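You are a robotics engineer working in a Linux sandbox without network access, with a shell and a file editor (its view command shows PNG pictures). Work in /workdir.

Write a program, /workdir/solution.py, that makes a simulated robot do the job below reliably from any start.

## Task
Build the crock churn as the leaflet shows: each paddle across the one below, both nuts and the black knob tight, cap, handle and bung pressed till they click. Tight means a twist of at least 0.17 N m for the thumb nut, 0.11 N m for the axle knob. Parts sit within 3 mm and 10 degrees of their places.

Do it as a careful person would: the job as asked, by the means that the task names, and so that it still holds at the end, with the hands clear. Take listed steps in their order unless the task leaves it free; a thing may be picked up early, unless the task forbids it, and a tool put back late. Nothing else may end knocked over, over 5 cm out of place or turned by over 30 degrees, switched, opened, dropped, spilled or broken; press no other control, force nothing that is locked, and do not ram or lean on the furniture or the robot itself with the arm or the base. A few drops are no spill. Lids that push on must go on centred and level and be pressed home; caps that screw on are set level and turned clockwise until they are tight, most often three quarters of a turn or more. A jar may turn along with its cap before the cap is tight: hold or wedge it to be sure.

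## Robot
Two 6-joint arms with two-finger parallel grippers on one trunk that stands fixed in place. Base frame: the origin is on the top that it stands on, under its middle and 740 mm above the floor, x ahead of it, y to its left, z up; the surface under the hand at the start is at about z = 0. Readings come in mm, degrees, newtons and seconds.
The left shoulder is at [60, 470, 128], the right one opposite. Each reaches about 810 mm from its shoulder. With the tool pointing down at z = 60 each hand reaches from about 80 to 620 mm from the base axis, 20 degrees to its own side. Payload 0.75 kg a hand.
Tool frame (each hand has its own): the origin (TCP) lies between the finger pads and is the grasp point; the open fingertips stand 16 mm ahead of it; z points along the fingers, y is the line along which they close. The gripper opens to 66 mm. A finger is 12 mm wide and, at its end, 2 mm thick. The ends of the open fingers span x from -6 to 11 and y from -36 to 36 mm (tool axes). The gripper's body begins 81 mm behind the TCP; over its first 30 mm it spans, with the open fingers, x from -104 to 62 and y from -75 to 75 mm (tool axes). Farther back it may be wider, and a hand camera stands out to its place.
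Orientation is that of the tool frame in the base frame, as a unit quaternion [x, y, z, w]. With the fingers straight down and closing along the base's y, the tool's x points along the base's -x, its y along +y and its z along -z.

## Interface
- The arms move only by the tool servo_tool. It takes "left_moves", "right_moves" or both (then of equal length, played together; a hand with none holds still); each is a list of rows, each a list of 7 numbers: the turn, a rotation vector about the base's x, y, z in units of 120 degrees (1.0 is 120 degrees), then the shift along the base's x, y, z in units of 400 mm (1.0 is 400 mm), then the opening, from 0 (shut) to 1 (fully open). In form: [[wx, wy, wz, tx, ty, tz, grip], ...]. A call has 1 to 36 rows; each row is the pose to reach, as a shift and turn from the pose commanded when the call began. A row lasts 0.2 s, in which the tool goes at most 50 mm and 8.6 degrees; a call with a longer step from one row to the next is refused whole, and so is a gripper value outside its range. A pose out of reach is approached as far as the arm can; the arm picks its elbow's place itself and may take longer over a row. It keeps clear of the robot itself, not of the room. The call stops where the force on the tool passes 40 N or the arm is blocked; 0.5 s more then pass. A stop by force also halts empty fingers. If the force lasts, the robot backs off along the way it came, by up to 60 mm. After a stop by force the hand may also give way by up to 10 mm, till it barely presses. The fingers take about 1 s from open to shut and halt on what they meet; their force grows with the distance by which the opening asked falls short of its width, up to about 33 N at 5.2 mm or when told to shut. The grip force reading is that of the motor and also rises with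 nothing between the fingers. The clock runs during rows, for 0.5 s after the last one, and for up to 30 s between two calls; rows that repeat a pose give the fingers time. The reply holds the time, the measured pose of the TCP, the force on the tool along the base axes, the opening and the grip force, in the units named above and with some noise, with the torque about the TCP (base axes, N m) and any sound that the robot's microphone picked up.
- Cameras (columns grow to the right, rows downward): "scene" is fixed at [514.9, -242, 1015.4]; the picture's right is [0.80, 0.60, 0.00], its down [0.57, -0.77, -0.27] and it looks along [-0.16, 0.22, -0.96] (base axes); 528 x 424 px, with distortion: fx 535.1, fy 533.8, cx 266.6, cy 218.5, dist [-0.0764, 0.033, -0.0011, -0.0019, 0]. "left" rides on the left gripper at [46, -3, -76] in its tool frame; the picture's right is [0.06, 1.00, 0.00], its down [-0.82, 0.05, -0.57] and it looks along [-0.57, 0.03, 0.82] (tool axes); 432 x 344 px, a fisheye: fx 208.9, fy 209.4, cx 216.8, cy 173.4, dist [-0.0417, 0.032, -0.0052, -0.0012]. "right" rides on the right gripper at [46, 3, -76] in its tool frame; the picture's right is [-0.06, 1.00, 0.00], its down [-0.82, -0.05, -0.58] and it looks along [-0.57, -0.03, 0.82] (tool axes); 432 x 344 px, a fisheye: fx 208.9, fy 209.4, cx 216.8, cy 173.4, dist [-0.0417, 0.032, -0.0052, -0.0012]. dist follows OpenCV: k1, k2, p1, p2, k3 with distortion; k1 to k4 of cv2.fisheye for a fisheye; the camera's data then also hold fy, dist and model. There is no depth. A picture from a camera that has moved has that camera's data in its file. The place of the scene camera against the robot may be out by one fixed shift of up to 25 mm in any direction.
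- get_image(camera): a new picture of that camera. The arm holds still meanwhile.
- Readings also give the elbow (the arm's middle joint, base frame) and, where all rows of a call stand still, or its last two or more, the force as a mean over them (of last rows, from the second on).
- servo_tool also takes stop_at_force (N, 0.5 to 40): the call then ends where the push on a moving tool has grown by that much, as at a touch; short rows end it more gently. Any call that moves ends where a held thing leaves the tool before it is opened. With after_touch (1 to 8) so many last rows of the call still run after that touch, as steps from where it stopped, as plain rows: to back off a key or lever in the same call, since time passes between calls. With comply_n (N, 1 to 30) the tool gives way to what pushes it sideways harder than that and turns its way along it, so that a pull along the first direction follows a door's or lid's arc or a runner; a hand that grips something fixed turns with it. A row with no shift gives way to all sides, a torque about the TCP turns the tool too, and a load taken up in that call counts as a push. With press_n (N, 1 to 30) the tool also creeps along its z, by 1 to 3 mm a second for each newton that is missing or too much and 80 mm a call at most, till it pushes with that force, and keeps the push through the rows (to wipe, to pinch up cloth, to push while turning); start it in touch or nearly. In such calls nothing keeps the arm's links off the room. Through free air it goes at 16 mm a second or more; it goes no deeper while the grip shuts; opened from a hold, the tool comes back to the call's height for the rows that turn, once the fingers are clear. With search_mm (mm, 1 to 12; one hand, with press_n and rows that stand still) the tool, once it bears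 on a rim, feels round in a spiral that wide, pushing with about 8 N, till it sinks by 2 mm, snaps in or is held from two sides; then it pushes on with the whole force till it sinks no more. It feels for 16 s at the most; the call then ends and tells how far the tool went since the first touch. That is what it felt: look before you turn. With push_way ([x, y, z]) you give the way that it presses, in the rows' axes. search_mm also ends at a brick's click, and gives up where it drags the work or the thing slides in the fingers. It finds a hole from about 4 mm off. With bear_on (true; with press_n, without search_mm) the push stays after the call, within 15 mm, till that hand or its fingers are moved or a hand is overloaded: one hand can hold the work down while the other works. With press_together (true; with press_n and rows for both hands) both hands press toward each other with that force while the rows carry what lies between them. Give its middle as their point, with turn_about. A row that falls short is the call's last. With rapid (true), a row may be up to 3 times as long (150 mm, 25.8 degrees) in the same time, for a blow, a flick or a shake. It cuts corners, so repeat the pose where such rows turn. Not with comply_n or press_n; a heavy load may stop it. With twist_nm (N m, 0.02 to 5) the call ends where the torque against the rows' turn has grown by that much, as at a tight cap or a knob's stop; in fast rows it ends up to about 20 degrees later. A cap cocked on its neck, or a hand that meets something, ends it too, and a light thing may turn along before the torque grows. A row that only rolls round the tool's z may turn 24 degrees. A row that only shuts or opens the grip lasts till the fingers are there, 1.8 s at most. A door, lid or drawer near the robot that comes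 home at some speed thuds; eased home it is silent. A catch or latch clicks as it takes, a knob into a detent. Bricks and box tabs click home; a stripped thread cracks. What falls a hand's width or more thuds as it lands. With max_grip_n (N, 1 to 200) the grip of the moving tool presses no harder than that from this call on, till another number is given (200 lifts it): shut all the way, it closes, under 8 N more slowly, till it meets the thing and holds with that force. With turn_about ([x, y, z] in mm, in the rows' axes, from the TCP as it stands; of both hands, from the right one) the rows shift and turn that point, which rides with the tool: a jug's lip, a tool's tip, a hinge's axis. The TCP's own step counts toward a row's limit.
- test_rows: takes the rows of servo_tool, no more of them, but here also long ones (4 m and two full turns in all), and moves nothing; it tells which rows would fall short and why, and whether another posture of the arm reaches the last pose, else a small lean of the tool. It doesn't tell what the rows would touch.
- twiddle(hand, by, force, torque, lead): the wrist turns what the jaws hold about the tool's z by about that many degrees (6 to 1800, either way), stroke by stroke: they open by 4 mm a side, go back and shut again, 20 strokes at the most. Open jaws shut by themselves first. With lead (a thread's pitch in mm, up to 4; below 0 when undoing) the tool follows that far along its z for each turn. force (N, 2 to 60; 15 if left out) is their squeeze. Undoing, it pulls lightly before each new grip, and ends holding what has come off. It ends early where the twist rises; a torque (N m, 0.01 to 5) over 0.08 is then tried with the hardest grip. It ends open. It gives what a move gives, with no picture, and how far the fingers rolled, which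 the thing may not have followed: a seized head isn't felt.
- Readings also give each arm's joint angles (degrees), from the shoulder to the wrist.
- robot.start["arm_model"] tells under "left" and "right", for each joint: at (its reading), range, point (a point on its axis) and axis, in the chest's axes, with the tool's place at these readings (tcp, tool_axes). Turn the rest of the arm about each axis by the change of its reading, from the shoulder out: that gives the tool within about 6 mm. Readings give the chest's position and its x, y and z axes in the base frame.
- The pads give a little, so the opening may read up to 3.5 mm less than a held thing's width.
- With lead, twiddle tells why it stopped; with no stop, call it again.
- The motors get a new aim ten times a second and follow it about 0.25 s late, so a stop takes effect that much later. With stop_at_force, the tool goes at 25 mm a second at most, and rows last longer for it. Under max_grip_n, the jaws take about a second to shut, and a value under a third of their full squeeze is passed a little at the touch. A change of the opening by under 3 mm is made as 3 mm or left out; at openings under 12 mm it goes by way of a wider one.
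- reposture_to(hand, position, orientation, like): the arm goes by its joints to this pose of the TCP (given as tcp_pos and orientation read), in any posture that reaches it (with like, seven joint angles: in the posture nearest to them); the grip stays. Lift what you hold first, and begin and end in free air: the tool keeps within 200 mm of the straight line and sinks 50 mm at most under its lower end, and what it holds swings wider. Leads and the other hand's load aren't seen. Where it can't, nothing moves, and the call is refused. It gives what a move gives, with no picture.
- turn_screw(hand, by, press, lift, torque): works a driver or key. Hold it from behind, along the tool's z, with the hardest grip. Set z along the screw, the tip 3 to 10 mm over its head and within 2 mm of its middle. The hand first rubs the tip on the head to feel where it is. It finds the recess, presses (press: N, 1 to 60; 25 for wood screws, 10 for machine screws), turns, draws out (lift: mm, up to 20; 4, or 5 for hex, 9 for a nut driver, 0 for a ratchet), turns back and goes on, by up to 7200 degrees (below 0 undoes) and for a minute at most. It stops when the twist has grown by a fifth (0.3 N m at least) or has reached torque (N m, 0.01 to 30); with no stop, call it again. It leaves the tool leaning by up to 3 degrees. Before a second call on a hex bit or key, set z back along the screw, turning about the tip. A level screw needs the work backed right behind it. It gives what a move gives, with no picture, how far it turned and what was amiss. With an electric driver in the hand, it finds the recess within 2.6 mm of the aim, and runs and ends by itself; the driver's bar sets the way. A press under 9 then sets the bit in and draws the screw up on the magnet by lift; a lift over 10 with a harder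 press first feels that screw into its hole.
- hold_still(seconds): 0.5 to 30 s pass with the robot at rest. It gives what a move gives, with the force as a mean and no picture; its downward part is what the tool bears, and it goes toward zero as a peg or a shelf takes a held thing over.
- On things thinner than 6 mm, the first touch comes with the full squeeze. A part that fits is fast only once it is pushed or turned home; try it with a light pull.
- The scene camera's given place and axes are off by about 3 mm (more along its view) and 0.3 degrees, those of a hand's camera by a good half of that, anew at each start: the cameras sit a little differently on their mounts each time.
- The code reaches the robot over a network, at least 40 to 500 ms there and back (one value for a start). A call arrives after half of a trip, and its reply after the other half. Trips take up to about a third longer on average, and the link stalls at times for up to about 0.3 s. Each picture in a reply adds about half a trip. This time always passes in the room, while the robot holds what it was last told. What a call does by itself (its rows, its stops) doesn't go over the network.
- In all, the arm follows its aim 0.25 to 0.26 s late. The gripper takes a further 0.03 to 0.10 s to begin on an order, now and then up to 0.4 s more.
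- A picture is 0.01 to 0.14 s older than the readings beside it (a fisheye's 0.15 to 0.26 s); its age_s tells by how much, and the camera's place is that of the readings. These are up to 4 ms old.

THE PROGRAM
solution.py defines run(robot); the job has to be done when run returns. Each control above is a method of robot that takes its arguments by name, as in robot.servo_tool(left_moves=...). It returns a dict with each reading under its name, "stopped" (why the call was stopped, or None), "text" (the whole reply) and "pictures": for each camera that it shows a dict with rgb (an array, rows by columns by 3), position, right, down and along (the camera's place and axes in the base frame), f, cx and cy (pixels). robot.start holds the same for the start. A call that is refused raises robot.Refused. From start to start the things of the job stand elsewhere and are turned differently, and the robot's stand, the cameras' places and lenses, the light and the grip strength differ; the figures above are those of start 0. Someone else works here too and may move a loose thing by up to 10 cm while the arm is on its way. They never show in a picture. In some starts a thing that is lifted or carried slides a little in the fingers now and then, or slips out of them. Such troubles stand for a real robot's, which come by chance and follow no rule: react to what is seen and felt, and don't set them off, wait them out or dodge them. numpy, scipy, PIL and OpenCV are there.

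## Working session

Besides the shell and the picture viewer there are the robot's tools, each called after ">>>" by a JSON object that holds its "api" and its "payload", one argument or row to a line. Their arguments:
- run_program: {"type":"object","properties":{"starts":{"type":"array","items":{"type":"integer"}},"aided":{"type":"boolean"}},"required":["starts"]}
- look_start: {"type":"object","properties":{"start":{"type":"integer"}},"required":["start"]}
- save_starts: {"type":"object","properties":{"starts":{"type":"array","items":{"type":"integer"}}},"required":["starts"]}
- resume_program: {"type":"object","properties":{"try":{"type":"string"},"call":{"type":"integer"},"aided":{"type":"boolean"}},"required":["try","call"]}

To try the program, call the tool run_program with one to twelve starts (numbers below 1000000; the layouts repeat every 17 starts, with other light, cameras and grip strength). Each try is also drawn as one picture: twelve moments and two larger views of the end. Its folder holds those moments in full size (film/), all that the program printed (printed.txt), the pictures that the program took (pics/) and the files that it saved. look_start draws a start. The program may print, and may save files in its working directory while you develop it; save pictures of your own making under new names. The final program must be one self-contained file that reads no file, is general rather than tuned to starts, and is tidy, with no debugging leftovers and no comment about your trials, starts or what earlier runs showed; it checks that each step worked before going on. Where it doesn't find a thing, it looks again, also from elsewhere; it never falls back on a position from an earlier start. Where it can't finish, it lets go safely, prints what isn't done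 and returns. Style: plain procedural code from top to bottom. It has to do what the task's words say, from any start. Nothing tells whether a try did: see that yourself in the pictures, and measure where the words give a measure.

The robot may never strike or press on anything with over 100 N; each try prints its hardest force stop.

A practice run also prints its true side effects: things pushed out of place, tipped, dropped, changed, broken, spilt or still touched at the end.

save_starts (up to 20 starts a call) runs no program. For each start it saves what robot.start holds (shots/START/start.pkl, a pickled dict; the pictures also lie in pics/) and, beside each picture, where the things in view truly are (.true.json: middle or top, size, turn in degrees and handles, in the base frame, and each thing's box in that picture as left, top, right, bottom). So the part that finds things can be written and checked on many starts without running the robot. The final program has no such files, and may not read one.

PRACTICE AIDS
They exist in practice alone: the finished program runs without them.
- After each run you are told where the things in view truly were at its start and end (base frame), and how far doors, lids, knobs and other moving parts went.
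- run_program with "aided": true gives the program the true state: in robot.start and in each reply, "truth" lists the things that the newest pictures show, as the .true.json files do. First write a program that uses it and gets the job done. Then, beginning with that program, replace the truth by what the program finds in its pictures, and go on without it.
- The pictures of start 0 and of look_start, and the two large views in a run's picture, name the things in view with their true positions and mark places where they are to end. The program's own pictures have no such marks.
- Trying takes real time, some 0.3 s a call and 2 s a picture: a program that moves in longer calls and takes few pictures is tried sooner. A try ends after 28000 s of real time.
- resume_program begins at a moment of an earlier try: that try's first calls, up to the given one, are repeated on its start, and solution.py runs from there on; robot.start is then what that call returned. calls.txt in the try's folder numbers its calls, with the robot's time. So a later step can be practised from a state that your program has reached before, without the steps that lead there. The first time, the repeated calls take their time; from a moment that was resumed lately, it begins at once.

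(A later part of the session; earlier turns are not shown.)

```bash
cd /workdir; cat src/50_plan.py src/60_grasp.py src/65_survey.py; cat dev/h.py dev/truthworld.py dev/spy.py
```

```text
# ---------------------------------------------------------------- planning and moving

PINCH = np.array([0., 0, 10])                          # where the pads meet a thing, in the tool's axes
TIP = np.array([3.7, 0, 16])                           # the middle of the shut fingertips


def hand_points(gap):
    """Points on the outside of fingers, gripper and camera, in the tool's axes."""
    cuts = np.array([(16, -1.5, 8.5, 2.5), (-20, -15, 16, 18), (-34, -21, 27, 36), (-55, -29, 27, 42)])
    cuts = np.vstack([np.linspace(a, b, n, endpoint=False) for a, b, n in zip(cuts, cuts[1:], (8, 2, 2))] + [cuts[-1]])
    pts = [(x, s * (gap / 2 + y), z) for z, x0, x1, w in cuts for x in (x0, (x0 + x1) / 2, x1) for y in (1, w) for s in (-1, 1)]
    pts += [(x, y, -81) for x in np.linspace(-104, 62, 9) for y in np.linspace(-1, 1, 7) * (75 if abs(x) < 30 else 42)]
    return np.array(pts + [(x, y, z) for x, z in ((40, -66), (64, -72)) for y in (-22, 0, 22)])


def bulk(shape):
    return shape.get('bulk') or shape['solids'] + shape.get('unseen', [])


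def distance(solids, P):
    """How far each of the points P is from the solids."""
    out = []
    for s in solids:
        d = P[:, :2] - s['at']
        if 'r' in s:
            r = np.hypot(*d.T)
            side = np.maximum(r - s['r'], s['bore'] - r if s['bore'] else -99)
        else:
            e = np.abs(d) - s['half']
            side = np.hypot(*np.maximum(e, 0).T) + np.minimum(e.max(1), 0)
        over = P[:, 2] - s['z'][1]
        if 'slope' in s:
            over = np.maximum(over, (P[:, 2] - s['slope'] * (d[:, 1] + s['half'][1])) / np.hypot(1, s['slope']))
        out.append(np.hypot(np.maximum(side, 0), np.maximum(over, 0)) + np.minimum(np.maximum(side, over), 0))
    return np.min(out, 0)


def obstacles(but=None, near=None):
    """The solids of all that stands about; with near, only those round that pose that rise over it."""
    world = []
    for thing in S['things']:
        if thing['state'] in ('lying', 'built', 'fixed') and thing is not but:
            W, solids = where(thing), bulk(thing['shape'])
            if near is not None:
                close = norm((W - near)[:2, 3]) < 170 + thing['shape']['size']
                solids = [s for s in solids if close and W[2, 3] + s['z'][1] > near[2, 3] + 1]
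            world += [(solids, inv(W))] if solids else []
    return world


def room(P, world):
    """The least distance from the points P to the obstacles."""
    return min([distance(solids, apply(U, P)).min() for solids, U in world] + [99])


def body_points(thing):
    pts = []
    for s in bulk(thing['shape']):
        edge = ring(s['r'], s['z'][0], *s['at']) if 'r' in s else frame(*s['half'], s['z'][0], *s['at'])
        pts.append(edge[::4, :3])
    return np.vstack(pts)


def arm_room(hand, q):
    """How far the links stay from the leaflet; below zero also where a joint would be near its end."""
    ends = np.degrees([q[1] - .2, q[2] - .2, q[4] - .2, 2.18 - q[4], 1.9 - abs(q[3]), 2.95 - abs(q[5])]).min()
    if ends < 0:
        return ends
    elbow, wrist = chain(hand, q)[:2]
    shoulder, tilt = S[hand]['shoulder'], q[1] + .197
    knee = shoulder + 300 * np.array([np.cos(tilt) * np.cos(q[0]), np.cos(tilt) * np.sin(q[0]), np.sin(tilt)])
    side = 58 * np.array([-np.sin(q[0]), np.cos(q[0]), 0])
    P = np.vstack([np.linspace(shoulder, knee, 31)[10:] + i * side for i in (-1, 0, 1)] + [np.linspace(elbow, wrist, 12) - 25 * UP])
    return distance(bulk(SHAPES['leaflet']), apply(inv(where(part('leaflet'))), P)).min()


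def can_reach(hand, T):
    q = joints(hand, T[:3, 3], T[:3, :3])
    return arm_room(hand, q) > 0


def raised(T, dz):
    return flat(z=dz) @ T


def grasp(shape, jaws, lean):
    """A thing's pose in the tool's axes, with the jaws closing along jaws and the fingers leaning about that line."""
    drop = (16 - PINCH[2]) * np.cos(lean) + (8.5 - PINCH[0]) * abs(np.sin(lean))
    R = pointing(jaws - np.pi / 2, lean)
    return inv(pose(np.r_[shape.get('at', (0, 0)), shape['floor'] + 2 + drop] - R @ PINCH, R))


def go(hand, T, step=40, **how):
    return follow(hand, line(hand, S[hand]['q'], reading_for(hand, T), step), **how)


def heading(hand, P):
    return np.arctan2(*(P - S[hand]['shoulder'])[1::-1])


def pointing(toward, lean):
    """The tool's axes with the fingers down and leaning out that way, its camera on the near side."""
    return about(2, toward) @ about(1, np.pi - lean)


def lifted_clear(hand, T, height, points):
    """T raised till all the points are over the height; leaned and drawn in as far as the arm needs for that."""
    toward = np.r_[(T[:3, 3] - S[hand]['shoulder'])[:2], 0]
    toward /= norm(toward)
    for lean in np.radians([0, 6, 12, 18, 24, 30]):
        U = pose(T[:3, 3], turn(lean * np.cross(toward, UP)) @ T[:3, :3])
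        U = raised(U, max(0, height - apply(U, points)[:, 2].min()))
        if can_reach(hand, U):
            break
    return U


def travel(hand, T, grip=None):
    """Take the hand to T over everything that stands in between."""
    arm, world = S[hand], obstacles()
    points = hand_points(arm['gap'] if grip is None else max(arm['gap'], 66 * grip))
    if arm['held']:
        points = np.vstack([points, apply(arm['held']['pose'], body_points(arm['held']))])
    now = tool(hand)
    need = min(18, room(apply(now, points), world) - 2, room(apply(T, points), world) - 2)
    spare = min(16, arm_room(hand, arm['q']), arm_room(hand, reading_for(hand, T))) - 1
    for height in range(0, 260, 20):
        q0, q1 = [reading_for(hand, lifted_clear(hand, U, height, points)) for U in (now, T)]
        across = arc(hand, q0, q1, 40)
        P = np.vstack([apply(tool(hand, q), points) for q in across])
        if (room(P, world) > max(need, min(18, height / 6)) and min(arm_room(hand, q) for q in across) > spare
                and P[:, 2].min() > min(board()[2, 3] + 15, apply(T, points)[:, 2].min() - 1)):
            break
    end = reading_for(hand, T)
    path = across if np.abs(q0 - arm['q']).max() < .01 else line(hand, arm['q'], q0, 30) + across
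    if np.abs(end - q1).max() > .01:
        path = path + line(hand, q1, end, 25)
    if arm['lost']:
        if np.abs(q0 - arm['q']).max() > .01:
            follow(hand, line(hand, arm['q'], q0, 30))
        reposture(hand, arm['q'])
        return travel(hand, T, grip)
    if fell_short(follow(hand, path, grip=grip)):
        raise Trouble('the %s arm was stopped on its way' % hand)
    if norm((tool(hand) - T)[:3, 3]) > 14:
        reposture(hand, end)


def resting(hand):
    """The readings at which a dip will leave the joints."""
    arm = S[hand]
    return arm['q'].copy() if arm['rest'] is None else arm['aim'] + arm['rest']


def wrist_for(hand, T, point):
    """Readings that put a point of the tool where T has it, with azimuth and bend left as they stand."""
    q, free = resting(hand), [1, 3, 4, 5]

    def miss(q):
        U = tool(hand, q)
        return np.r_[apply(U, point) - apply(T, point), 50 * rotvec(U[:3, :3] @ T[:3, :3].T)[2]]
    for _ in range(3):
        J = np.column_stack([(miss(q + e) - miss(q)) / 1e-5 for e in np.eye(6)[free] * 1e-5])
        q[free] -= np.linalg.solve(J.T @ J + np.eye(4), J.T @ miss(q))
    return q


def lifted(hand, q, height):
    """q with the whole arm swung up about the shoulder by that height."""
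    return q + np.eye(6)[1] * height / norm((chain(hand, q)[2] - S[hand]['shoulder'])[:2])


def dip(hand, T, point, height=0., step=3, free=True):
    """Swing the arm about its shoulder till a point of the tool is so high over its place in T. The other joints
    shake loose meanwhile and come to rest at steady offsets from their aims, so this is the finest move there is."""
    arm = S[hand]
    rest, goal, end = arm['rest'], wrist_for(hand, T, point), arm['q'].copy()
    end[1] = lifted(hand, goal, height)[1]
    reply = follow(hand, arc(hand, arm['q'], end, step), learn=free, shift=(goal - resting(hand)) * (0, 0, 0, 1, 1, 1))
    if not arm['lost']:
        now = arm['q'] - arm['aim']
        arm['rest'] = rest if not free else now if rest is None else .4 * rest + .6 * now
    return reply


def settle(hand, T, point, height, step=10):
    """Stand so high over T that a dip ends there, with the last millimetres left to the wrist."""
    arm = S[hand]
    for _ in range(3):
        goal = lifted(hand, reading_for(hand, T), height + 8)
        if arm['rest'] is None:
            follow(hand, line(hand, arm['q'], goal, step))
        elif norm(apart(tool(hand, wrist_for(hand, T, point)), T)[3:]) > np.radians(1.2):
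            back = lifted(hand, goal, 8) - (np.sign(goal[0] - arm['q'][0]) * .012, 0, .015, 0, 0, 0)
            follow(hand, [back] * 2 + arc(hand, back, goal, 6))
        else:
            return
        dip(hand, T, point, height)


def set_jaws(hand, gap, **how):
    send(hand, [S[hand]['aim']], [min(gap / 66, 1.)], **how)


def parking(hand):
    return pose(S[hand]['shoulder'] * (1, 1.05, 0) + (310, 0, 300), about(1, np.pi))


def park(hand):
    if norm((tool(hand) - parking(hand))[:3, 3]) > 40:
        travel(hand, parking(hand))


# ---------------------------------------------------------------- choosing a grasp, taking up and setting down

SLIP = np.array([2, .4, 2, .03, .08, .08])             # how far a thing may sit from where the fingers were set on it


def leans_to(most, step=6):
    return np.radians([0] + [s * a for a in range(step, most + 1, step) for s in (1, -1)])


def pose_cost(hand, T, points, world, lift):
    """What it costs to have the tool at T and to lift it from there; inf where that cannot be."""
    qs = [joints(hand, T[:3, 3] + dz * UP, T[:3, :3]) for dz in (0, lift)]
    spare = min(arm_room(hand, q) for q in qs)
    clear = room(apply(T, points), world) if spare > 0 else 0
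    if clear < 2:
        return np.inf
    return np.degrees(np.arccos(min(-T[2, 2], 1))) + 40 / min(clear, 12) + 300 / min(spare + 2, 26) + 2 * qs[0][5] ** 2 + max(0, 45 - np.degrees(qs[0][2])) / 2


def jaws_free(shape, G, gap):
    """How far the fingers stay from the other parts of the thing that they grip."""
    return distance(shape['beside'], apply(inv(G), hand_points(gap)[:60])).min() if 'beside' in shape else 99


def grasp_costs(hand, thing, W, gap, lift, leans, falls=(0,), shove=False):
    """What each grasp of a thing at W costs, by jaws and lean, and how far above W the hand has to stay.
    With shove, the closing fingers may turn the thing."""
    shape = thing['shape']
    world, points = obstacles(thing, W), hand_points(gap)
    costs = np.full((len(shape['jaws']), len(leans)), np.inf)
    stays = np.zeros(costs.shape)
    for i, j in np.ndindex(costs.shape):
        G = grasp(shape, np.radians(shape['jaws'][i]), leans[j])
        T = W @ inv(G)
        if not can_reach(hand, raised(T, falls[-1])) or apply(inv(G), points)[:, 2].min() < shape['floor'] + 1:
            continue
        free = jaws_free(shape, G, gap if shove else shape['width'])
        for fall in falls if free > (2 if shove else .3) else ():
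            costs[i, j] = pose_cost(hand, raised(T, fall), points, world, lift - fall) + fall / 4 + 12 / (2 + min(free, 6))
            stays[i, j] = fall
            if np.isfinite(costs[i, j]):
                break
    return costs, stays


def plan_direct(thing, W, job):
    """The best hand and grasp for taking a thing from W straight to its seat."""
    shape, ways, leans = thing['shape'], [dict(cost=np.inf)], leans_to(job['lean'])
    jaws = np.array(shape['jaws'])
    turns = jaws[None] - jaws[:, None]
    for hand in HANDS:
        if hand not in job['costs']:
            job['costs'][hand] = grasp_costs(hand, thing, seat(job), shape['width'] + 8, job['clear'] + 22, leans, job['falls'])
        put, stays = job['costs'][hand]
        if np.isfinite(put.min()):
            take = grasp_costs(hand, thing, W, shape['width'] + 18, 45, leans)[0]
            total = take[:, None] + put[None] + np.where(turns % (shape['period'] or 1), np.inf, 0)[..., None]
            i, k, j = np.unravel_index(total.argmin(), total.shape)
            ways.append(dict(cost=total[i, k, j], hand=hand, grasp=grasp(shape, np.radians(jaws[i]), leans[j]),
                             gap=shape['width'] + 18, turn=np.radians(turns[i, k]), fall=stays[k, j]))
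    return min(ways, key=lambda way: way['cost'])


def free_spots(thing, job, hand):
    """Places on the board, or on the plate while that lies there, from which a thing is easily brought to its seat."""
    grid = np.stack(np.meshgrid(np.arange(0, 800, 10.), np.arange(-500, 500, 10.), [board()[2, 3]]), -1).reshape(-1, 3)
    grid = grid[[cv2.pointPolygonTest(S['board'], (x, y), True) > -25 for x, y, _ in grid]]
    free = np.min([distance(solids, apply(U, grid)) for solids, U in obstacles(thing)], 0) - thing['shape']['size']
    far = {h: np.linalg.norm(grid - S[h]['shoulder'], axis=1) for h in HANDS}
    nearest = np.min([far[h] + 999 * np.isinf(job['costs'][h][0].min()) for h in HANDS], 0)
    spots = []
    for k in np.argsort(np.maximum(nearest, 500) + np.maximum(far[hand], 540) - np.minimum(free, 40)):
        if free[k] > 15 and len(spots) < 6 and all(norm(grid[k] - p) > 25 for p in spots):
            spots.append(grid[k])
    plate = part('plate')
    return spots + [apply(where(plate), (x, 0, 10)) for x in (-48, 48) if plate['state'] == 'lying' and plate is not thing]


def plan_spot(thing, job, hand, G):
    """Where to set down a thing that is held as G, so that it can be taken up well; and what that costs."""
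    shape, points, puts = thing['shape'], hand_points(thing['shape']['width'] + 14), []
    for p in free_spots(thing, job, hand):
        world, here = obstacles(thing, pose(p)), []
        for yaw in np.radians(ANY):
            spot = flat(*p, yaw)
            if room(apply(spot, body_points(thing)), world) > 12:
                here.append((pose_cost(hand, spot @ inv(G), points, world, 45), spot))
        puts += sorted(here, key=lambda put: put[0])[:3 if shape['period'] else 1]
    puts = [(cost / 3 + plan_direct(thing, spot, job)['cost'], spot) for cost, spot in puts if np.isfinite(cost)]
    return min(puts + [(np.inf, None)], key=lambda put: put[0])


def turned_free(shape, G):
    """A grasp after the closing fingers have turned the thing till they are clear of its other parts."""
    turns = sorted(np.radians(range(-60, 61, 3)), key=abs)
    return next((G @ flat(yaw=a) for a in turns if jaws_free(shape, G @ flat(yaw=a), shape['width']) > 0), G)


def plan_relay(thing, job):
    """The easiest grasp of a thing by any hand, however it leans, for moving it to a better spot."""
    shape, ways, leans = thing['shape'], [dict(cost=np.inf)], leans_to(54, 3)
    gap = 66 if 'beside' in shape else shape['width'] + 22
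    for hand in HANDS:
        take = grasp_costs(hand, thing, where(thing), gap, 45, leans, shove=True)[0]
        i, j = np.unravel_index(take.argmin(), take.shape)
        if np.isfinite(take[i, j]):
            G = grasp(shape, np.radians(shape['jaws'][i]), leans[j])
            cost, spot = plan_spot(thing, job, hand, turned_free(shape, G))
            ways.append(dict(cost=take[i, j] + cost, hand=hand, grasp=G, gap=gap, spot=spot))
    return min(ways, key=lambda way: way['cost'])


def use(hand):
    """Get the other arm out of the way."""
    park(HANDS[1 - HANDS.index(hand)])


def look_at(P, hands=HANDS, least=150):
    """Take a picture of the place P with a hand's camera, from as near as is safe."""
    ways, world, points = [], obstacles(), hand_points(66)
    for hand, swing, lean, rise in product(hands, np.radians(range(-90, 91, 30)), np.radians([0, 15, 30]), (0, 30, 60, 100)):
        R = pointing(heading(hand, P) + swing, lean)
        sight, eye = R @ (-.34, 0, .94), R @ S[hand]['mount'][:3, 3]
        T = pose(P - eye + sight * (max(least, P[2] + 50) + rise + eye[2] - P[2]) / sight[2], R)
        if can_reach(hand, T) and room(apply(T, points), world) > 15:
            far = np.abs(reading_for(hand, T) - S[hand]['q']).max()
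            ways.append((pose_cost(hand, T, points, world, 0) + rise / 3 + 5 * far, hand, T))
    if not ways:
        raise Trouble('no hand can look there')
    _, hand, T = min(ways, key=lambda way: way[0])
    use(hand)
    travel(hand, T, grip=1.)
    return look(hand)


def find_again(thing, hand, radius, span):
    if not see_lying(look(hand), thing, radius, span):
        raise Trouble('the %s is not where it was' % thing['name'])


def take_up(thing, way):
    hand, shape, G = way['hand'], thing['shape'], way['grasp']
    arm, clear = S[hand], shape['top'] + 3 - shape['floor']
    use(hand)
    travel(hand, raised(where(thing) @ inv(G), max(45, clear + 15)), grip=way['gap'] / 66)
    find_again(thing, hand, 25, 20)
    settle(hand, where(thing) @ inv(G), PINCH, clear, 15)
    find_again(thing, hand, 6, 6)
    T = where(thing) @ inv(G)
    settle(hand, T, PINCH, clear)
    dip(hand, T, PINCH, step=5)
    if (tool(hand) - T)[2, 3] > 1.8:
        dip(hand, T, PINCH)
    G = inv(tool(hand)) @ where(thing)
    set_jaws(hand, 0)
    if abs(arm['gap'] + 1.5 - shape['width']) > 4:
        raise Trouble('the fingers missed the %s' % thing['name'])
    G[1, 3] -= apply(G, np.r_[shape.get('at', (0, 0)), shape['floor'] + 8])[1]
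    thing.update(state='held', hand=hand, pose=turned_free(shape, G))
    arm['held'] = thing
    go(hand, raised(T, 30), 10)
    see_held(look(hand), thing, SLIP)


def let_go(thing, state, W, gap):
    hand = thing['hand']
    set_jaws(hand, gap)
    S[hand]['held'] = None
    thing.update(state=state, pose=inv(base() if state == 'built' else board()) @ W)


def set_down(thing, spot):
    hand = thing['hand']
    travel(hand, raised(spot, 25) @ inv(thing['pose']))
    see_held(look(hand), thing, SLIP)
    go(hand, raised(spot, 4) @ inv(thing['pose']), 10)
    go(hand, raised(spot, -3) @ inv(thing['pose']), 3, learn=False)
    W = where(thing)
    let_go(thing, 'lying', flat(W[0, 3], W[1, 3], spot[2, 3], yaw_of(W)), thing['shape']['width'] + 14)
    go(hand, raised(tool(hand), 40), 12)


# ---------------------------------------------------------------- finding everything

def unfold():
    """From the start, with nothing known yet: raise the hands and swing them out to the sides."""
    for hand in HANDS:
        reposture(hand, S[hand]['q'])
        high = lifted(hand, S[hand]['q'], 340 - tool(hand)[2, 3])
        follow(hand, arc(hand, S[hand]['q'], high, 40) + arc(hand, high, reading_for(hand, parking(hand)), 40))
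import traceback, glob
_out=open('trace.txt','w',buffering=1); _print=print
def print(*a,**k): _print(*a,**k,file=_out)
def now(): return S['reply']['time_s']
def B(T): 
    D=inv(base())@T; return '[%.1f %.1f %.1f | tilt %.1f %.1f yaw %.1f]'%(*D[:3,3],*np.degrees(D[:2,2]),np.degrees(yaw_of(D)))
def key(r): return '%.2f_%.1f_%.1f'%(r['time_s'],r['left_tcp_pos'][0],r['right_tcp_pos'][0])
def checkpoint(tag):
    note(S['robot'].hold_still(seconds=.5))
    d={k:v for k,v in S.items() if k not in('robot',)}
    pickle.dump(d,open('/workdir/ck/%s.pkl'%key(S['reply']),'wb')); print('== CHECKPOINT',tag,'call',S['calls0']+len(LOG)-1,'t',now()); dump()
def restore(robot):
    if robot.start['time_s']>0:
        num=lambda k:np.array([float(x) for x in k.split('_')]); me=num(key(robot.start))
        f=min(glob.glob('/workdir/ck/*.pkl'),key=lambda f:norm((num(os.path.basename(f)[:-4])-me)*(5,1,1))); print('restore',f,me)
        S.update(pickle.load(open(f,'rb')))
        for t in S['things']: t['shape']=SHAPES[t['name']]
        return True
def traced(name,show):
    f=globals()[name]
    def g(*a,**k):
        r=f(*a,**k)
        try: print('%6.1f #%d %s %s'%(now(),len(LOG)-1,name,show(r,*a,**k)))
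        except Exception as e: print(name,'?',repr(e))
        return r
    globals()[name]=g
def truths(name=None):
    for n,k,o in LOG[::-1]:
        if n=='get_image' and o.get('truth'):
            c=[t for t in o['truth'] if t['name']=='churn crock']
            if c: S['tc']=flat(*c[0]['centre'][:2],10,np.radians(c[0]['yaw']))
            if 'tc' not in S: return ''
            return '; '.join('%s %s yaw %.0f tilt %s z %s'%(NAMES[t['name']],apply(inv(S['tc']),t['centre'])[:2].round(1),wrap(t['yaw']-np.degrees(yaw_of(S['tc'])),360),t['tilt'],np.array(t['foot_top_z'])-10) for t in o['truth'] if t['name'] in NAMES and NAMES[t['name']]==name)
    return ''
def G_(T): 
    D=T@np.diag([1,-1,-1,1]); return '%s rot %s'%(T[:3,3].round(2),np.degrees(np.r_[D[:2,2],yaw_of(D)]).round(1))
def extra(r): return [l for l in r['text'].split('\n') if not l.startswith(('left_','right_','time_s','chest','truth')) and l.strip() and 'joints allow' not in l]
traced('see_lying',lambda r,v,t,*a:'%s %s %.2f %s'%(t['name'],r,t.get('score',0),B(where(t))))
traced('see_held',lambda r,v,t,*a:'%s %.2f %s gap %.1f'%(t['name'],r,G_(t['pose']),S[t['hand']]['gap']))
traced('see_landmark',lambda r,*a:'%.2f %s'%(r,np.r_[S['x'][24:26],np.degrees(S['x'][26]),S['x'][27]].round(1)))
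traced('see_built',lambda r,v,t,*a:'%s %.2f %s'%(t['name'],r,B(where(t))))
traced('settle',lambda r,h,T,p,*a:'askew %s'%(np.degrees(apart(tool(h,wrist_for(h,T,p)),T)[3:]).round(1)))
def held_(h):
    t=S[h]['held']; return B(where(t)) if t else 'tool '+B(tool(h))
def _dip(r,h,T,p,height=0.,*a,**k):
    q=S[h]['q'].copy(); q[1]=wrist_for(h,T,p)[1]; e=T[:3,:3].T@(apply(tool(h,q),p)-apply(T,p))
    return 'h %.1f at %.1f err %.2f %.2f -> %s Fz %.0f %s'%(height,(apply(tool(h),p)-apply(T,p))[2],e[0],e[1],held_(h),r[h+'_wrist_force'][2],extra(r) or '')
traced('dip',_dip)
traced('touch',lambda r,t,j,dx,dy:'%s %s %s -> %.1f (entry %.1f)'%(t['name'],dx,dy,r,j['entry']))
traced('see_turn',lambda r,v,t:'%s %.2f %s TRUTH %s'%(t['name'],r,B(where(t)),truths(t['name'])))
traced('check',lambda r,t,j:'%s %s TRUTH %s'%(t['name'],r and '%.2f %s %s'%(r[0],r[1][:3].round(1),np.degrees(r[1][3:]).round(1)),truths(t['name'])))
def _go(r,h,T,*a,**k):
    t=S[h]['held']
    return '%s miss %s F %s %s %s'%(h,(inv(base())[:3,:3]@(tool(h)[:3,3]-T[:3,3])).round(1),r[h+'_wrist_force'],B(where(t)) if t else '',extra(r) or '')
traced('go',_go)
traced('travel',lambda r,h,T,**k:'%s miss %s'%(h,(tool(h)[:3,3]-T[:3,3]).round(1)))
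traced('set_jaws',lambda r,h,g,**k:'%.1f -> %.1f %s'%(g,S[h]['gap'],extra(S['reply']) or ''))
traced('plan_direct',lambda r,*a:'%s %.0f'%(r.get('hand'),r['cost'])) if 0 else 0
def _roll(r,hand,by,**k):
    R=S['reply']; arm=S[hand]
    return 'by %.0f roll %.1f Tz %.2f gap %.1f gf %.1f tool %s %s'%(by,np.degrees(arm['q'][5]),r,arm['gap'],R[hand+'_grip_force'],B(tool(hand)),extra(R) or '')
traced('roll',_roll)
traced('straddle',lambda r,t,j:'tool %s TRUTH %s crock %s %.0f'%(B(tool(t['hand'])),truths(t['name'])[:60],S['tc'][:2,3],np.degrees(yaw_of(S['tc']))))
_send=send
def send(hand,aims,grips=None,**k):
    r=_send(hand,aims,grips,**k)
    if 'press_n' in k: print('%6.1f #%d press %s %s F %s gap %.1f %s'%(now(),len(LOG)-1,k['press_n'],held_(hand),r[hand+'_wrist_force'],S[hand]['gap'],extra(r)))
    return r
traced('bear_down',lambda r,h,f:'%s %s F %s gap %.1f %s'%(f,held_(h),r[h+'_wrist_force'],S[h]['gap'],extra(r) or ''))
def begin(robot):
    robot=Spy(robot); S['robot']=robot; st=robot.start
    if restore(robot):
        S['calls0']=0; return
    for h in HANDS: new_arm(st,h)
    note(st); S['calls0']=0; S['done']=0
    start_filter(st); unfold(); look('scene'); world_from_truth(LOG[-1][2]['truth'])
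FITS=[]
_fit=fit
def fit(view,shape,T,spread,others=(),*a,**k):
    r=_fit(view,shape,T,spread,others,*a,**k)
    nm=lambda s:([n for n,x in SHAPES.items() if x is s]+[None])[0]
    FITS.append(dict(call=len(LOG)-1,name=nm(shape),T0=T,T=r[0],score=r[2],spread=spread,prior=k.get('prior'),others=[(nm(s),U) for s,U in others],clear=np.packbits(view['clear']),cam=view.get('name'),C=camera(view) if 'name' in view else None,base=base()))
    return r
_dump=dump
def dump():
    _dump(); pickle.dump(FITS,open('fits.pkl','wb'))
NAMES={'churn crock':'crock','gear plate':'plate','churn paddle':'paddle','dasher shaft':'shaft','brass pinion':'pinion','crank wheel':'wheel','thumb nut':'nut','shaft cap':'cap','axle knob':'knob','crank handle':'handle','cork bung':'bung','crock churn leaflet':'leaflet'}
def world_from_truth(truth):
    S['things']=[]
    for t in truth:
        n=NAMES.get(t['name'])
        if not n: continue
        x,y=t['centre'][:2]; yaw=np.radians(t['yaw']); z=t['foot_top_z'][0]-10
        if n=='crock':
            S['x'][24:27]=x,y,yaw; S['cov'][24,24]=S['cov'][25,25]=16; S['cov'][26,26]=.02**2
            S['landmark']=th=dict(name=n,shape=SHAPES[n],pose=np.eye(4),state='built')
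        else: th=dict(name=n,shape=SHAPES[n],pose=flat(x,y,z,yaw),state='fixed' if n=='leaflet' else 'lying')
        if n=='leaflet': S['leaflet']=th
        S['things'].append(th)
    S['things'].append(dict(name='socket',shape=SHAPES['socket'],pose=part('shaft')['pose'].copy(),state='fixed'))
    S['things'].append(dict(name='rack',shape=SHAPES['rack'],pose=part('plate')['pose'].copy(),state='fixed'))
    S['board']=cv2.convexHull(np.array([where(t)[:2,3] for t in S['things'] if t['state']=='lying'],np.float32))
import pickle, os, time
LOG=[]
class Spy:
    def __init__(s, r):
        s.r=r; s.start=r.start; s.Refused=r.Refused
        LOG.append(('start',{},r.start))
    def __getattr__(s, n):
        f=getattr(s.r,n)
        def g(**k):
            o=f(**k); LOG.append((n,k,o)); return o
        return g
def dump():
    pickle.dump(LOG,open('log.pkl','wb'))
np.set_printoptions(suppress=True,precision=2,linewidth=200)
```

>>> {"api": "run_program", "payload": {
  "starts": [17,18,19,20,22,23,24,25],
  "aided": true
}}

```text
start 17: the program ran to its end; ended at 1657 s after 895 calls; force stops 1, the hardest at 40 N; side effects: none; picture: runs/022_start17/film.png
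truly, at the start (base frame, mm): churn crock middle [290.0, 31.0, 62.0], turned 46.0 degrees; dasher shaft middle [355.0, 170.0, 64.0], turned 46.0 degrees; churn paddle middle [139.0, -247.0, 17.0], turned 46.0 degrees; churn paddle middle [226.0, -158.0, 17.0], turned 46.0 degrees; churn paddle middle [183.0, -290.0, 17.0], turned 46.0 degrees; churn paddle middle [270.0, -201.0, 17.0], turned 46.0 degrees; gear plate middle [101.0, -121.0, 42.0], turned 46.0 degrees; brass pinion middle [441.0, 86.0, 16.0], turned 46.0 degrees; crank wheel middle [456.0, 246.0, 21.0], turned 46.0 degrees; thumb nut middle [491.0, 38.0, 16.0], turned 46.0 degrees; thumb nut middle [535.0, 82.0, 16.0], turned 46.0 degrees; shaft cap middle [484.0, 131.0, 17.0], turned 46.0 degrees; axle knob middle [578.0, 127.0, 16.0], turned 46.0 degrees; crank handle middle [620.0, 171.0, 35.0], turned 46.0 degrees; cork bung middle [549.0, 198.0, 21.0], turned 46.0 degrees; crock churn leaflet middle [169.0, 226.0, 133.0], turned 45.0 degrees
truly, at the end (base frame, mm): churn crock middle [274.0, 20.0, 62.0], turned 59.0 degrees; churn paddle middle [277.0, 18.0, 83.0], turned -32.0 degrees; gear plate middle [275.0, 20.0, 115.0], turned 59.0 degrees; brass pinion middle [277.0, 17.0, 111.0], turned 59.0 degrees; crank wheel middle [236.0, 42.0, 116.0], turned 60.0 degrees; thumb nut middle [310.0, 80.0, 111.0], turned 11.0 degrees; thumb nut middle [535.0, 82.0, 16.0], turned 46.0 degrees; shaft cap middle [278.0, 17.0, 125.0], turned 30.0 degrees; axle knob middle [236.0, 43.0, 134.0], turned 37.0 degrees; crank handle middle [261.0, 163.0, 9.0], turned 161.0 degrees; cork bung middle [316.0, -2.0, 128.0], turned 14.0 degrees; crock churn leaflet middle [167.0, 228.0, 133.0], turned 45.0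 degrees

start 18: the program ran to its end; ended at 1430 s after 878 calls; force stops 0; side effects: none; picture: runs/022_start18/film.png
truly, at the start (base frame, mm): churn crock middle [322.0, -60.0, 62.0], turned 135.0 degrees; dasher shaft middle [184.0, 7.0, 64.0], turned 135.0 degrees; churn paddle middle [598.0, -216.0, 17.0], turned 135.0 degrees; churn paddle middle [509.0, -127.0, 17.0], turned 135.0 degrees; churn paddle middle [641.0, -172.0, 17.0], turned 135.0 degrees; churn paddle middle [553.0, -83.0, 17.0], turned 135.0 degrees; gear plate middle [470.0, -251.0, 42.0], turned 135.0 degrees; brass pinion middle [269.0, 92.0, 16.0], turned 135.0 degrees; crank wheel middle [110.0, 110.0, 21.0], turned 135.0 degrees; thumb nut middle [318.0, 141.0, 16.0], turned 135.0 degrees; thumb nut middle [274.0, 185.0, 16.0], turned 135.0 degrees; shaft cap middle [225.0, 136.0, 17.0], turned 135.0 degrees; axle knob middle [230.0, 230.0, 16.0], turned 135.0 degrees; crank handle middle [187.0, 272.0, 35.0], turned 135.0 degrees; cork bung middle [159.0, 202.0, 21.0], turned 135.0 degrees; crock churn leaflet middle [162.0, -227.0, 133.0], turned 136.0 degrees
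truly, at the end (base frame, mm): churn crock middle [298.0, -55.0, 62.0], turned 104.0 degrees; gear plate middle [298.0, -55.0, 115.0], turned 104.0 degrees; brass pinion middle [302.0, -56.0, 111.0], turned -77.0 degrees; crank wheel middle [254.0, -66.0, 116.0], turned 103.0 degrees; thumb nut middle [282.0, 13.0, 111.0], turned -32.0 degrees; thumb nut middle [275.0, 185.0, 16.0], turned 135.0 degrees; shaft cap middle [302.0, -56.0, 125.0], turned 26.0 degrees; axle knob middle [254.0, -66.0, 134.0], turned 9.0 degrees; crank handle middle [273.0, -111.0, 130.0], turned 86.0 degrees; cork bung middle [465.0, -3.0, 21.0], turned 89.0 degrees; crock churn leaflet middle [162.0, -227.0, 133.0], turned 136.0 degrees

start 19: the program ran to its end; ended at 1647 s after 995 calls; force stops 0; side effects: none; picture: runs/022_start19/film.png
truly, at the start (base frame, mm): churn crock middle [319.0, -62.0, 62.0], turned 134.0 degrees; dasher shaft middle [182.0, 7.0, 64.0], turned 134.0 degrees; churn paddle middle [593.0, -221.0, 17.0], turned 134.0 degrees; churn paddle middle [506.0, -132.0, 17.0], turned 134.0 degrees; churn paddle middle [637.0, -178.0, 17.0], turned 134.0 degrees; churn paddle middle [550.0, -88.0, 17.0], turned 134.0 degrees; gear plate middle [465.0, -255.0, 42.0], turned 134.0 degrees; brass pinion middle [268.0, 91.0, 16.0], turned 134.0 degrees; crank wheel middle [110.0, 111.0, 21.0], turned 134.0 degrees; thumb nut middle [319.0, 140.0, 16.0], turned 134.0 degrees; thumb nut middle [275.0, 184.0, 16.0], turned 134.0 degrees; shaft cap middle [225.0, 135.0, 17.0], turned 134.0 degrees; axle knob middle [232.0, 229.0, 16.0], turned 134.0 degrees; crank handle middle [190.0, 272.0, 35.0], turned 134.0 degrees; cork bung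 middle [160.0, 202.0, 21.0], turned 134.0 degrees; crock churn leaflet middle [172.0, -234.0, 133.0], turned 135.0 degrees
truly, at the end (base frame, mm): churn crock middle [314.0, -60.0, 62.0], turned 128.0 degrees; gear plate middle [314.0, -59.0, 115.0], turned 128.0 degrees; brass pinion middle [315.0, -60.0, 111.0], turned 130.0 degrees; crank wheel middle [278.0, -87.0, 116.0], turned 110.0 degrees; thumb nut middle [357.0, -115.0, 111.0], turned 7.0 degrees; thumb nut middle [271.0, -5.0, 111.0], turned 95.0 degrees; shaft cap middle [314.0, -60.0, 125.0], turned 40.0 degrees; axle knob middle [278.0, -87.0, 134.0], turned 90.0 degrees; crank handle middle [417.0, -180.0, 35.0], turned 90.0 degrees; cork bung middle [344.0, -37.0, 119.0], turned 113.0 degrees; crock churn leaflet middle [172.0, -234.0, 133.0], turned 135.0 degrees

start 20: the program ran to its end; ended at 1503 s after 978 calls; force stops 1, the hardest at 40 N; side effects: none; picture: runs/022_start20/film.png
truly, at the start (base frame, mm): churn crock middle [314.0, -57.0, 62.0], turned 134.0 degrees; dasher shaft middle [177.0, 12.0, 64.0], turned 134.0 degrees; churn paddle middle [589.0, -215.0, 17.0], turned 134.0 degrees; churn paddle middle [501.0, -126.0, 17.0], turned 134.0 degrees; churn paddle middle [633.0, -172.0, 17.0], turned 134.0 degrees; churn paddle middle [545.0, -82.0, 17.0], turned 134.0 degrees; gear plate middle [461.0, -249.0, 42.0], turned 134.0 degrees; brass pinion middle [263.0, 96.0, 16.0], turned 134.0 degrees; crank wheel middle [104.0, 115.0, 21.0], turned 134.0 degrees; thumb nut middle [313.0, 145.0, 16.0], turned 134.0 degrees; thumb nut middle [269.0, 189.0, 16.0], turned 134.0 degrees; shaft cap middle [219.0, 140.0, 17.0], turned 134.0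 degrees; axle knob middle [225.0, 234.0, 16.0], turned 134.0 degrees; crank handle middle [183.0, 277.0, 35.0], turned 134.0 degrees; cork bung middle [154.0, 206.0, 21.0], turned 134.0 degrees; crock churn leaflet middle [163.0, -219.0, 133.0], turned 135.0 degrees
truly, at the end (base frame, mm): churn crock middle [318.0, -56.0, 62.0], turned 126.0 degrees; gear plate middle [318.0, -56.0, 115.0], turned 127.0 degrees; brass pinion middle [317.0, -54.0, 111.0], turned 28.0 degrees; crank wheel middle [281.0, -82.0, 116.0], turned 124.0 degrees; thumb nut middle [359.0, -113.0, 111.0], turned 32.0 degrees; thumb nut middle [276.0, 0.0, 111.0], turned 87.0 degrees; shaft cap middle [317.0, -54.0, 125.0], turned 90.0 degrees; axle knob middle [281.0, -83.0, 134.0], turned 92.0 degrees; crank handle middle [262.0, -96.0, 138.0], turned 81.0 degrees; cork bung middle [348.0, -35.0, 123.0], turned 144.0 degrees; crock churn leaflet middle [163.0, -219.0, 133.0], turned 135.0 degrees

start 22: the program ran to its end; ended at 1483 s after 900 calls; force stops 1, the hardest at 40 N; side effects: none; picture: runs/022_start22/film.png
truly, at the start (base frame, mm): churn crock middle [322.0, -60.0, 62.0], turned 135.0 degrees; dasher shaft middle [184.0, 7.0, 64.0], turned 135.0 degrees; churn paddle middle [598.0, -216.0, 17.0], turned 135.0 degrees; churn paddle middle [509.0, -127.0, 17.0], turned 135.0 degrees; churn paddle middle [641.0, -172.0, 17.0], turned 135.0 degrees; churn paddle middle [553.0, -83.0, 17.0], turned 135.0 degrees; gear plate middle [470.0, -251.0, 42.0], turned 135.0 degrees; brass pinion middle [269.0, 92.0, 16.0], turned 135.0 degrees; crank wheel middle [110.0, 110.0, 21.0], turned 135.0 degrees; thumb nut middle [318.0, 141.0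, 16.0], turned 135.0 degrees; thumb nut middle [274.0, 185.0, 16.0], turned 135.0 degrees; shaft cap middle [225.0, 136.0, 17.0], turned 135.0 degrees; axle knob middle [230.0, 230.0, 16.0], turned 135.0 degrees; crank handle middle [187.0, 272.0, 35.0], turned 135.0 degrees; cork bung middle [159.0, 202.0, 21.0], turned 135.0 degrees; crock churn board middle [350.0, -32.0, 13.0], turned 135.0 degrees
truly, at the end (base frame, mm): churn crock middle [324.0, -65.0, 62.0], turned 131.0 degrees; dasher shaft middle [324.0, -65.0, 72.0], turned 136.0 degrees; gear plate middle [325.0, -65.0, 115.0], turned 132.0 degrees; brass pinion middle [269.0, 92.0, 16.0], turned 135.0 degrees; crank wheel middle [291.0, -95.0, 116.0], turned 124.0 degrees; thumb nut middle [371.0, -118.0, 113.0], turned -71.0 degrees; thumb nut middle [278.0, -13.0, 111.0], turned 115.0 degrees; shaft cap middle [324.0, -65.0, 125.0], turned 48.0 degrees; axle knob middle [290.0, -95.0, 134.0], turned 105.0 degrees; crank handle middle [271.0, -108.0, 138.0], turned 77.0 degrees; cork bung middle [352.0, -40.0, 119.0], turned 117.0 degrees; crock churn leaflet middle [163.0, -219.0, 133.0], turned 135.0 degrees

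start 23: the program ran to its end; ended at 1918 s after 1094 calls; force stops 2, the hardest at 40 N; side effects: none; picture: runs/022_start23/film.png
truly, at the start (base frame, mm): churn crock middle [322.0, -60.0, 62.0], turned 135.0 degrees; dasher shaft middle [184.0, 7.0, 64.0], turned 135.0 degrees; churn paddle middle [598.0, -216.0, 17.0], turned 135.0 degrees; churn paddle middle [509.0, -127.0, 17.0], turned 135.0 degrees; churn paddle middle [641.0, -172.0, 17.0], turned 135.0 degrees; churn paddle middle [553.0, -83.0, 17.0], turned 135.0 degrees; gear plate middle [470.0, -251.0, 42.0], turned 135.0 degrees; brass pinion middle [269.0, 92.0, 16.0], turned 135.0 degrees; crank wheel middle [110.0, 110.0, 21.0], turned 135.0 degrees; thumb nut middle [318.0, 141.0, 16.0], turned 135.0 degrees; thumb nut middle [274.0, 185.0, 16.0], turned 135.0 degrees; shaft cap middle [225.0, 136.0, 17.0], turned 135.0 degrees; axle knob middle [230.0, 230.0, 16.0], turned 135.0 degrees; crank handle middle [187.0, 272.0, 35.0], turned 135.0 degrees; cork bung middle [159.0, 202.0, 21.0], turned 135.0 degrees; crock churn leaflet middle [161.0, -228.0, 133.0], turned 133.0 degrees
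truly, at the end (base frame, mm): churn crock middle [284.0, -71.0, 62.0], turned 140.0 degrees; dasher shaft middle [284.0, -71.0, 72.0], turned 143.0 degrees; gear plate middle [284.0, -71.0, 115.0], turned 140.0 degrees; brass pinion middle [145.0, 31.0, 16.0], turned 107.0 degrees; crank wheel middle [256.0, -106.0, 116.0], turned 126.0 degrees; thumb nut middle [337.0, -116.0, 111.0], turned -70.0 degrees; thumb nut middle [230.0, -26.0, 117.0], turned -37.0 degrees; axle knob middle [255.0, -106.0, 134.0], turned 99.0 degrees; crank handle middle [425.0, -157.0, 35.0], turned 58.0 degrees; cork bung middle [308.0, -42.0, 120.0], turned 141.0 degrees; crock churn leaflet middle [161.0, -228.0, 133.0], turned 133.0 degrees

start 24: the program ran to its end; ended at 1575 s after 864 calls; force stops 0; side effects: none; picture: runs/022_start24/film.png
truly, at the start (base frame, mm): churn crock middle [320.0, -62.0, 62.0], turned 135.0 degrees; dasher shaft middle [181.0, 4.0, 64.0], turned 135.0 degrees; churn paddle middle [597.0, -215.0, 17.0], turned 135.0 degrees; churn paddle middle [508.0, -128.0, 17.0], turned 135.0 degrees; churn paddle middle [640.0, -171.0, 17.0], turned 135.0 degrees; churn paddle middle [551.0, -83.0, 17.0], turned 135.0 degrees; gear plate middle [470.0, -252.0, 42.0], turned 135.0 degrees; brass pinion middle [265.0, 90.0, 16.0], turned 135.0 degrees; crank wheel middle [106.0, 106.0, 21.0], turned 135.0 degrees; thumb nut middle [314.0, 140.0, 16.0], turned 135.0 degrees; thumb nut middle [270.0, 183.0, 16.0], turned 135.0 degrees; shaft cap middle [221.0, 133.0, 17.0], turned 135.0 degrees; axle knob middle [225.0, 227.0, 16.0], turned 135.0 degrees; crank handle middle [183.0, 269.0, 35.0], turned 135.0 degrees; cork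 bung middle [155.0, 198.0, 21.0], turned 135.0 degrees; crock churn leaflet middle [163.0, -219.0, 133.0], turned 135.0 degrees
truly, at the end (base frame, mm): churn crock middle [312.0, -55.0, 62.0], turned 121.0 degrees; gear plate middle [312.0, -54.0, 115.0], turned 121.0 degrees; brass pinion middle [266.0, 90.0, 16.0], turned 135.0 degrees; crank wheel middle [273.0, -78.0, 116.0], turned 119.0 degrees; thumb nut middle [347.0, -116.0, 111.0], turned 43.0 degrees; thumb nut middle [276.0, 5.0, 111.0], turned 118.0 degrees; shaft cap middle [311.0, -56.0, 125.0], turned 83.0 degrees; axle knob middle [273.0, -78.0, 134.0], turned 91.0 degrees; crank handle middle [309.0, -214.0, 9.0], turned 55.0 degrees; cork bung middle [344.0, -36.0, 119.0], turned 125.0 degrees; crock churn leaflet middle [163.0, -219.0, 133.0], turned 135.0 degrees

start 25: the program ran to its end; ended at 1597 s after 1001 calls; force stops 0; side effects: none; picture: runs/022_start25/film.png
truly, at the start (base frame, mm): churn crock middle [322.0, -60.0, 62.0], turned 135.0 degrees; dasher shaft middle [184.0, 7.0, 64.0], turned 135.0 degrees; churn paddle middle [598.0, -216.0, 17.0], turned 135.0 degrees; churn paddle middle [509.0, -127.0, 17.0], turned 135.0 degrees; churn paddle middle [641.0, -172.0, 17.0], turned 135.0 degrees; churn paddle middle [553.0, -83.0, 17.0], turned 135.0 degrees; gear plate middle [470.0, -251.0, 42.0], turned 135.0 degrees; brass pinion middle [269.0, 92.0, 16.0], turned 135.0 degrees; crank wheel middle [110.0, 110.0, 21.0], turned 135.0 degrees; thumb nut middle [318.0, 141.0, 16.0], turned 135.0 degrees; thumb nut middle [274.0, 185.0, 16.0], turned 135.0 degrees; shaft cap middle [225.0, 136.0, 17.0], turned 135.0 degrees; axle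 knob middle [230.0, 230.0, 16.0], turned 135.0 degrees; crank handle middle [187.0, 272.0, 35.0], turned 135.0 degrees; cork bung middle [159.0, 202.0, 21.0], turned 135.0 degrees; crock churn leaflet middle [182.0, -238.0, 133.0], turned 135.0 degrees
truly, at the end (base frame, mm): churn crock middle [314.0, -59.0, 62.0], turned 129.0 degrees; gear plate middle [315.0, -58.0, 115.0], turned 129.0 degrees; brass pinion middle [314.0, -59.0, 111.0], turned 122.0 degrees; crank wheel middle [280.0, -86.0, 116.0], turned 117.0 degrees; thumb nut middle [358.0, -114.0, 111.0], turned 11.0 degrees; thumb nut middle [271.0, -4.0, 111.0], turned 136.0 degrees; shaft cap middle [314.0, -59.0, 125.0], turned 54.0 degrees; axle knob middle [131.0, 44.0, 16.0], turned 138.0 degrees; crank handle middle [435.0, -166.0, 35.0], turned 76.0 degrees; cork bung middle [344.0, -35.0, 119.0], turned 9.0 degrees; crock churn leaflet middle [182.0, -238.0, 133.0], turned 135.0 degrees
```

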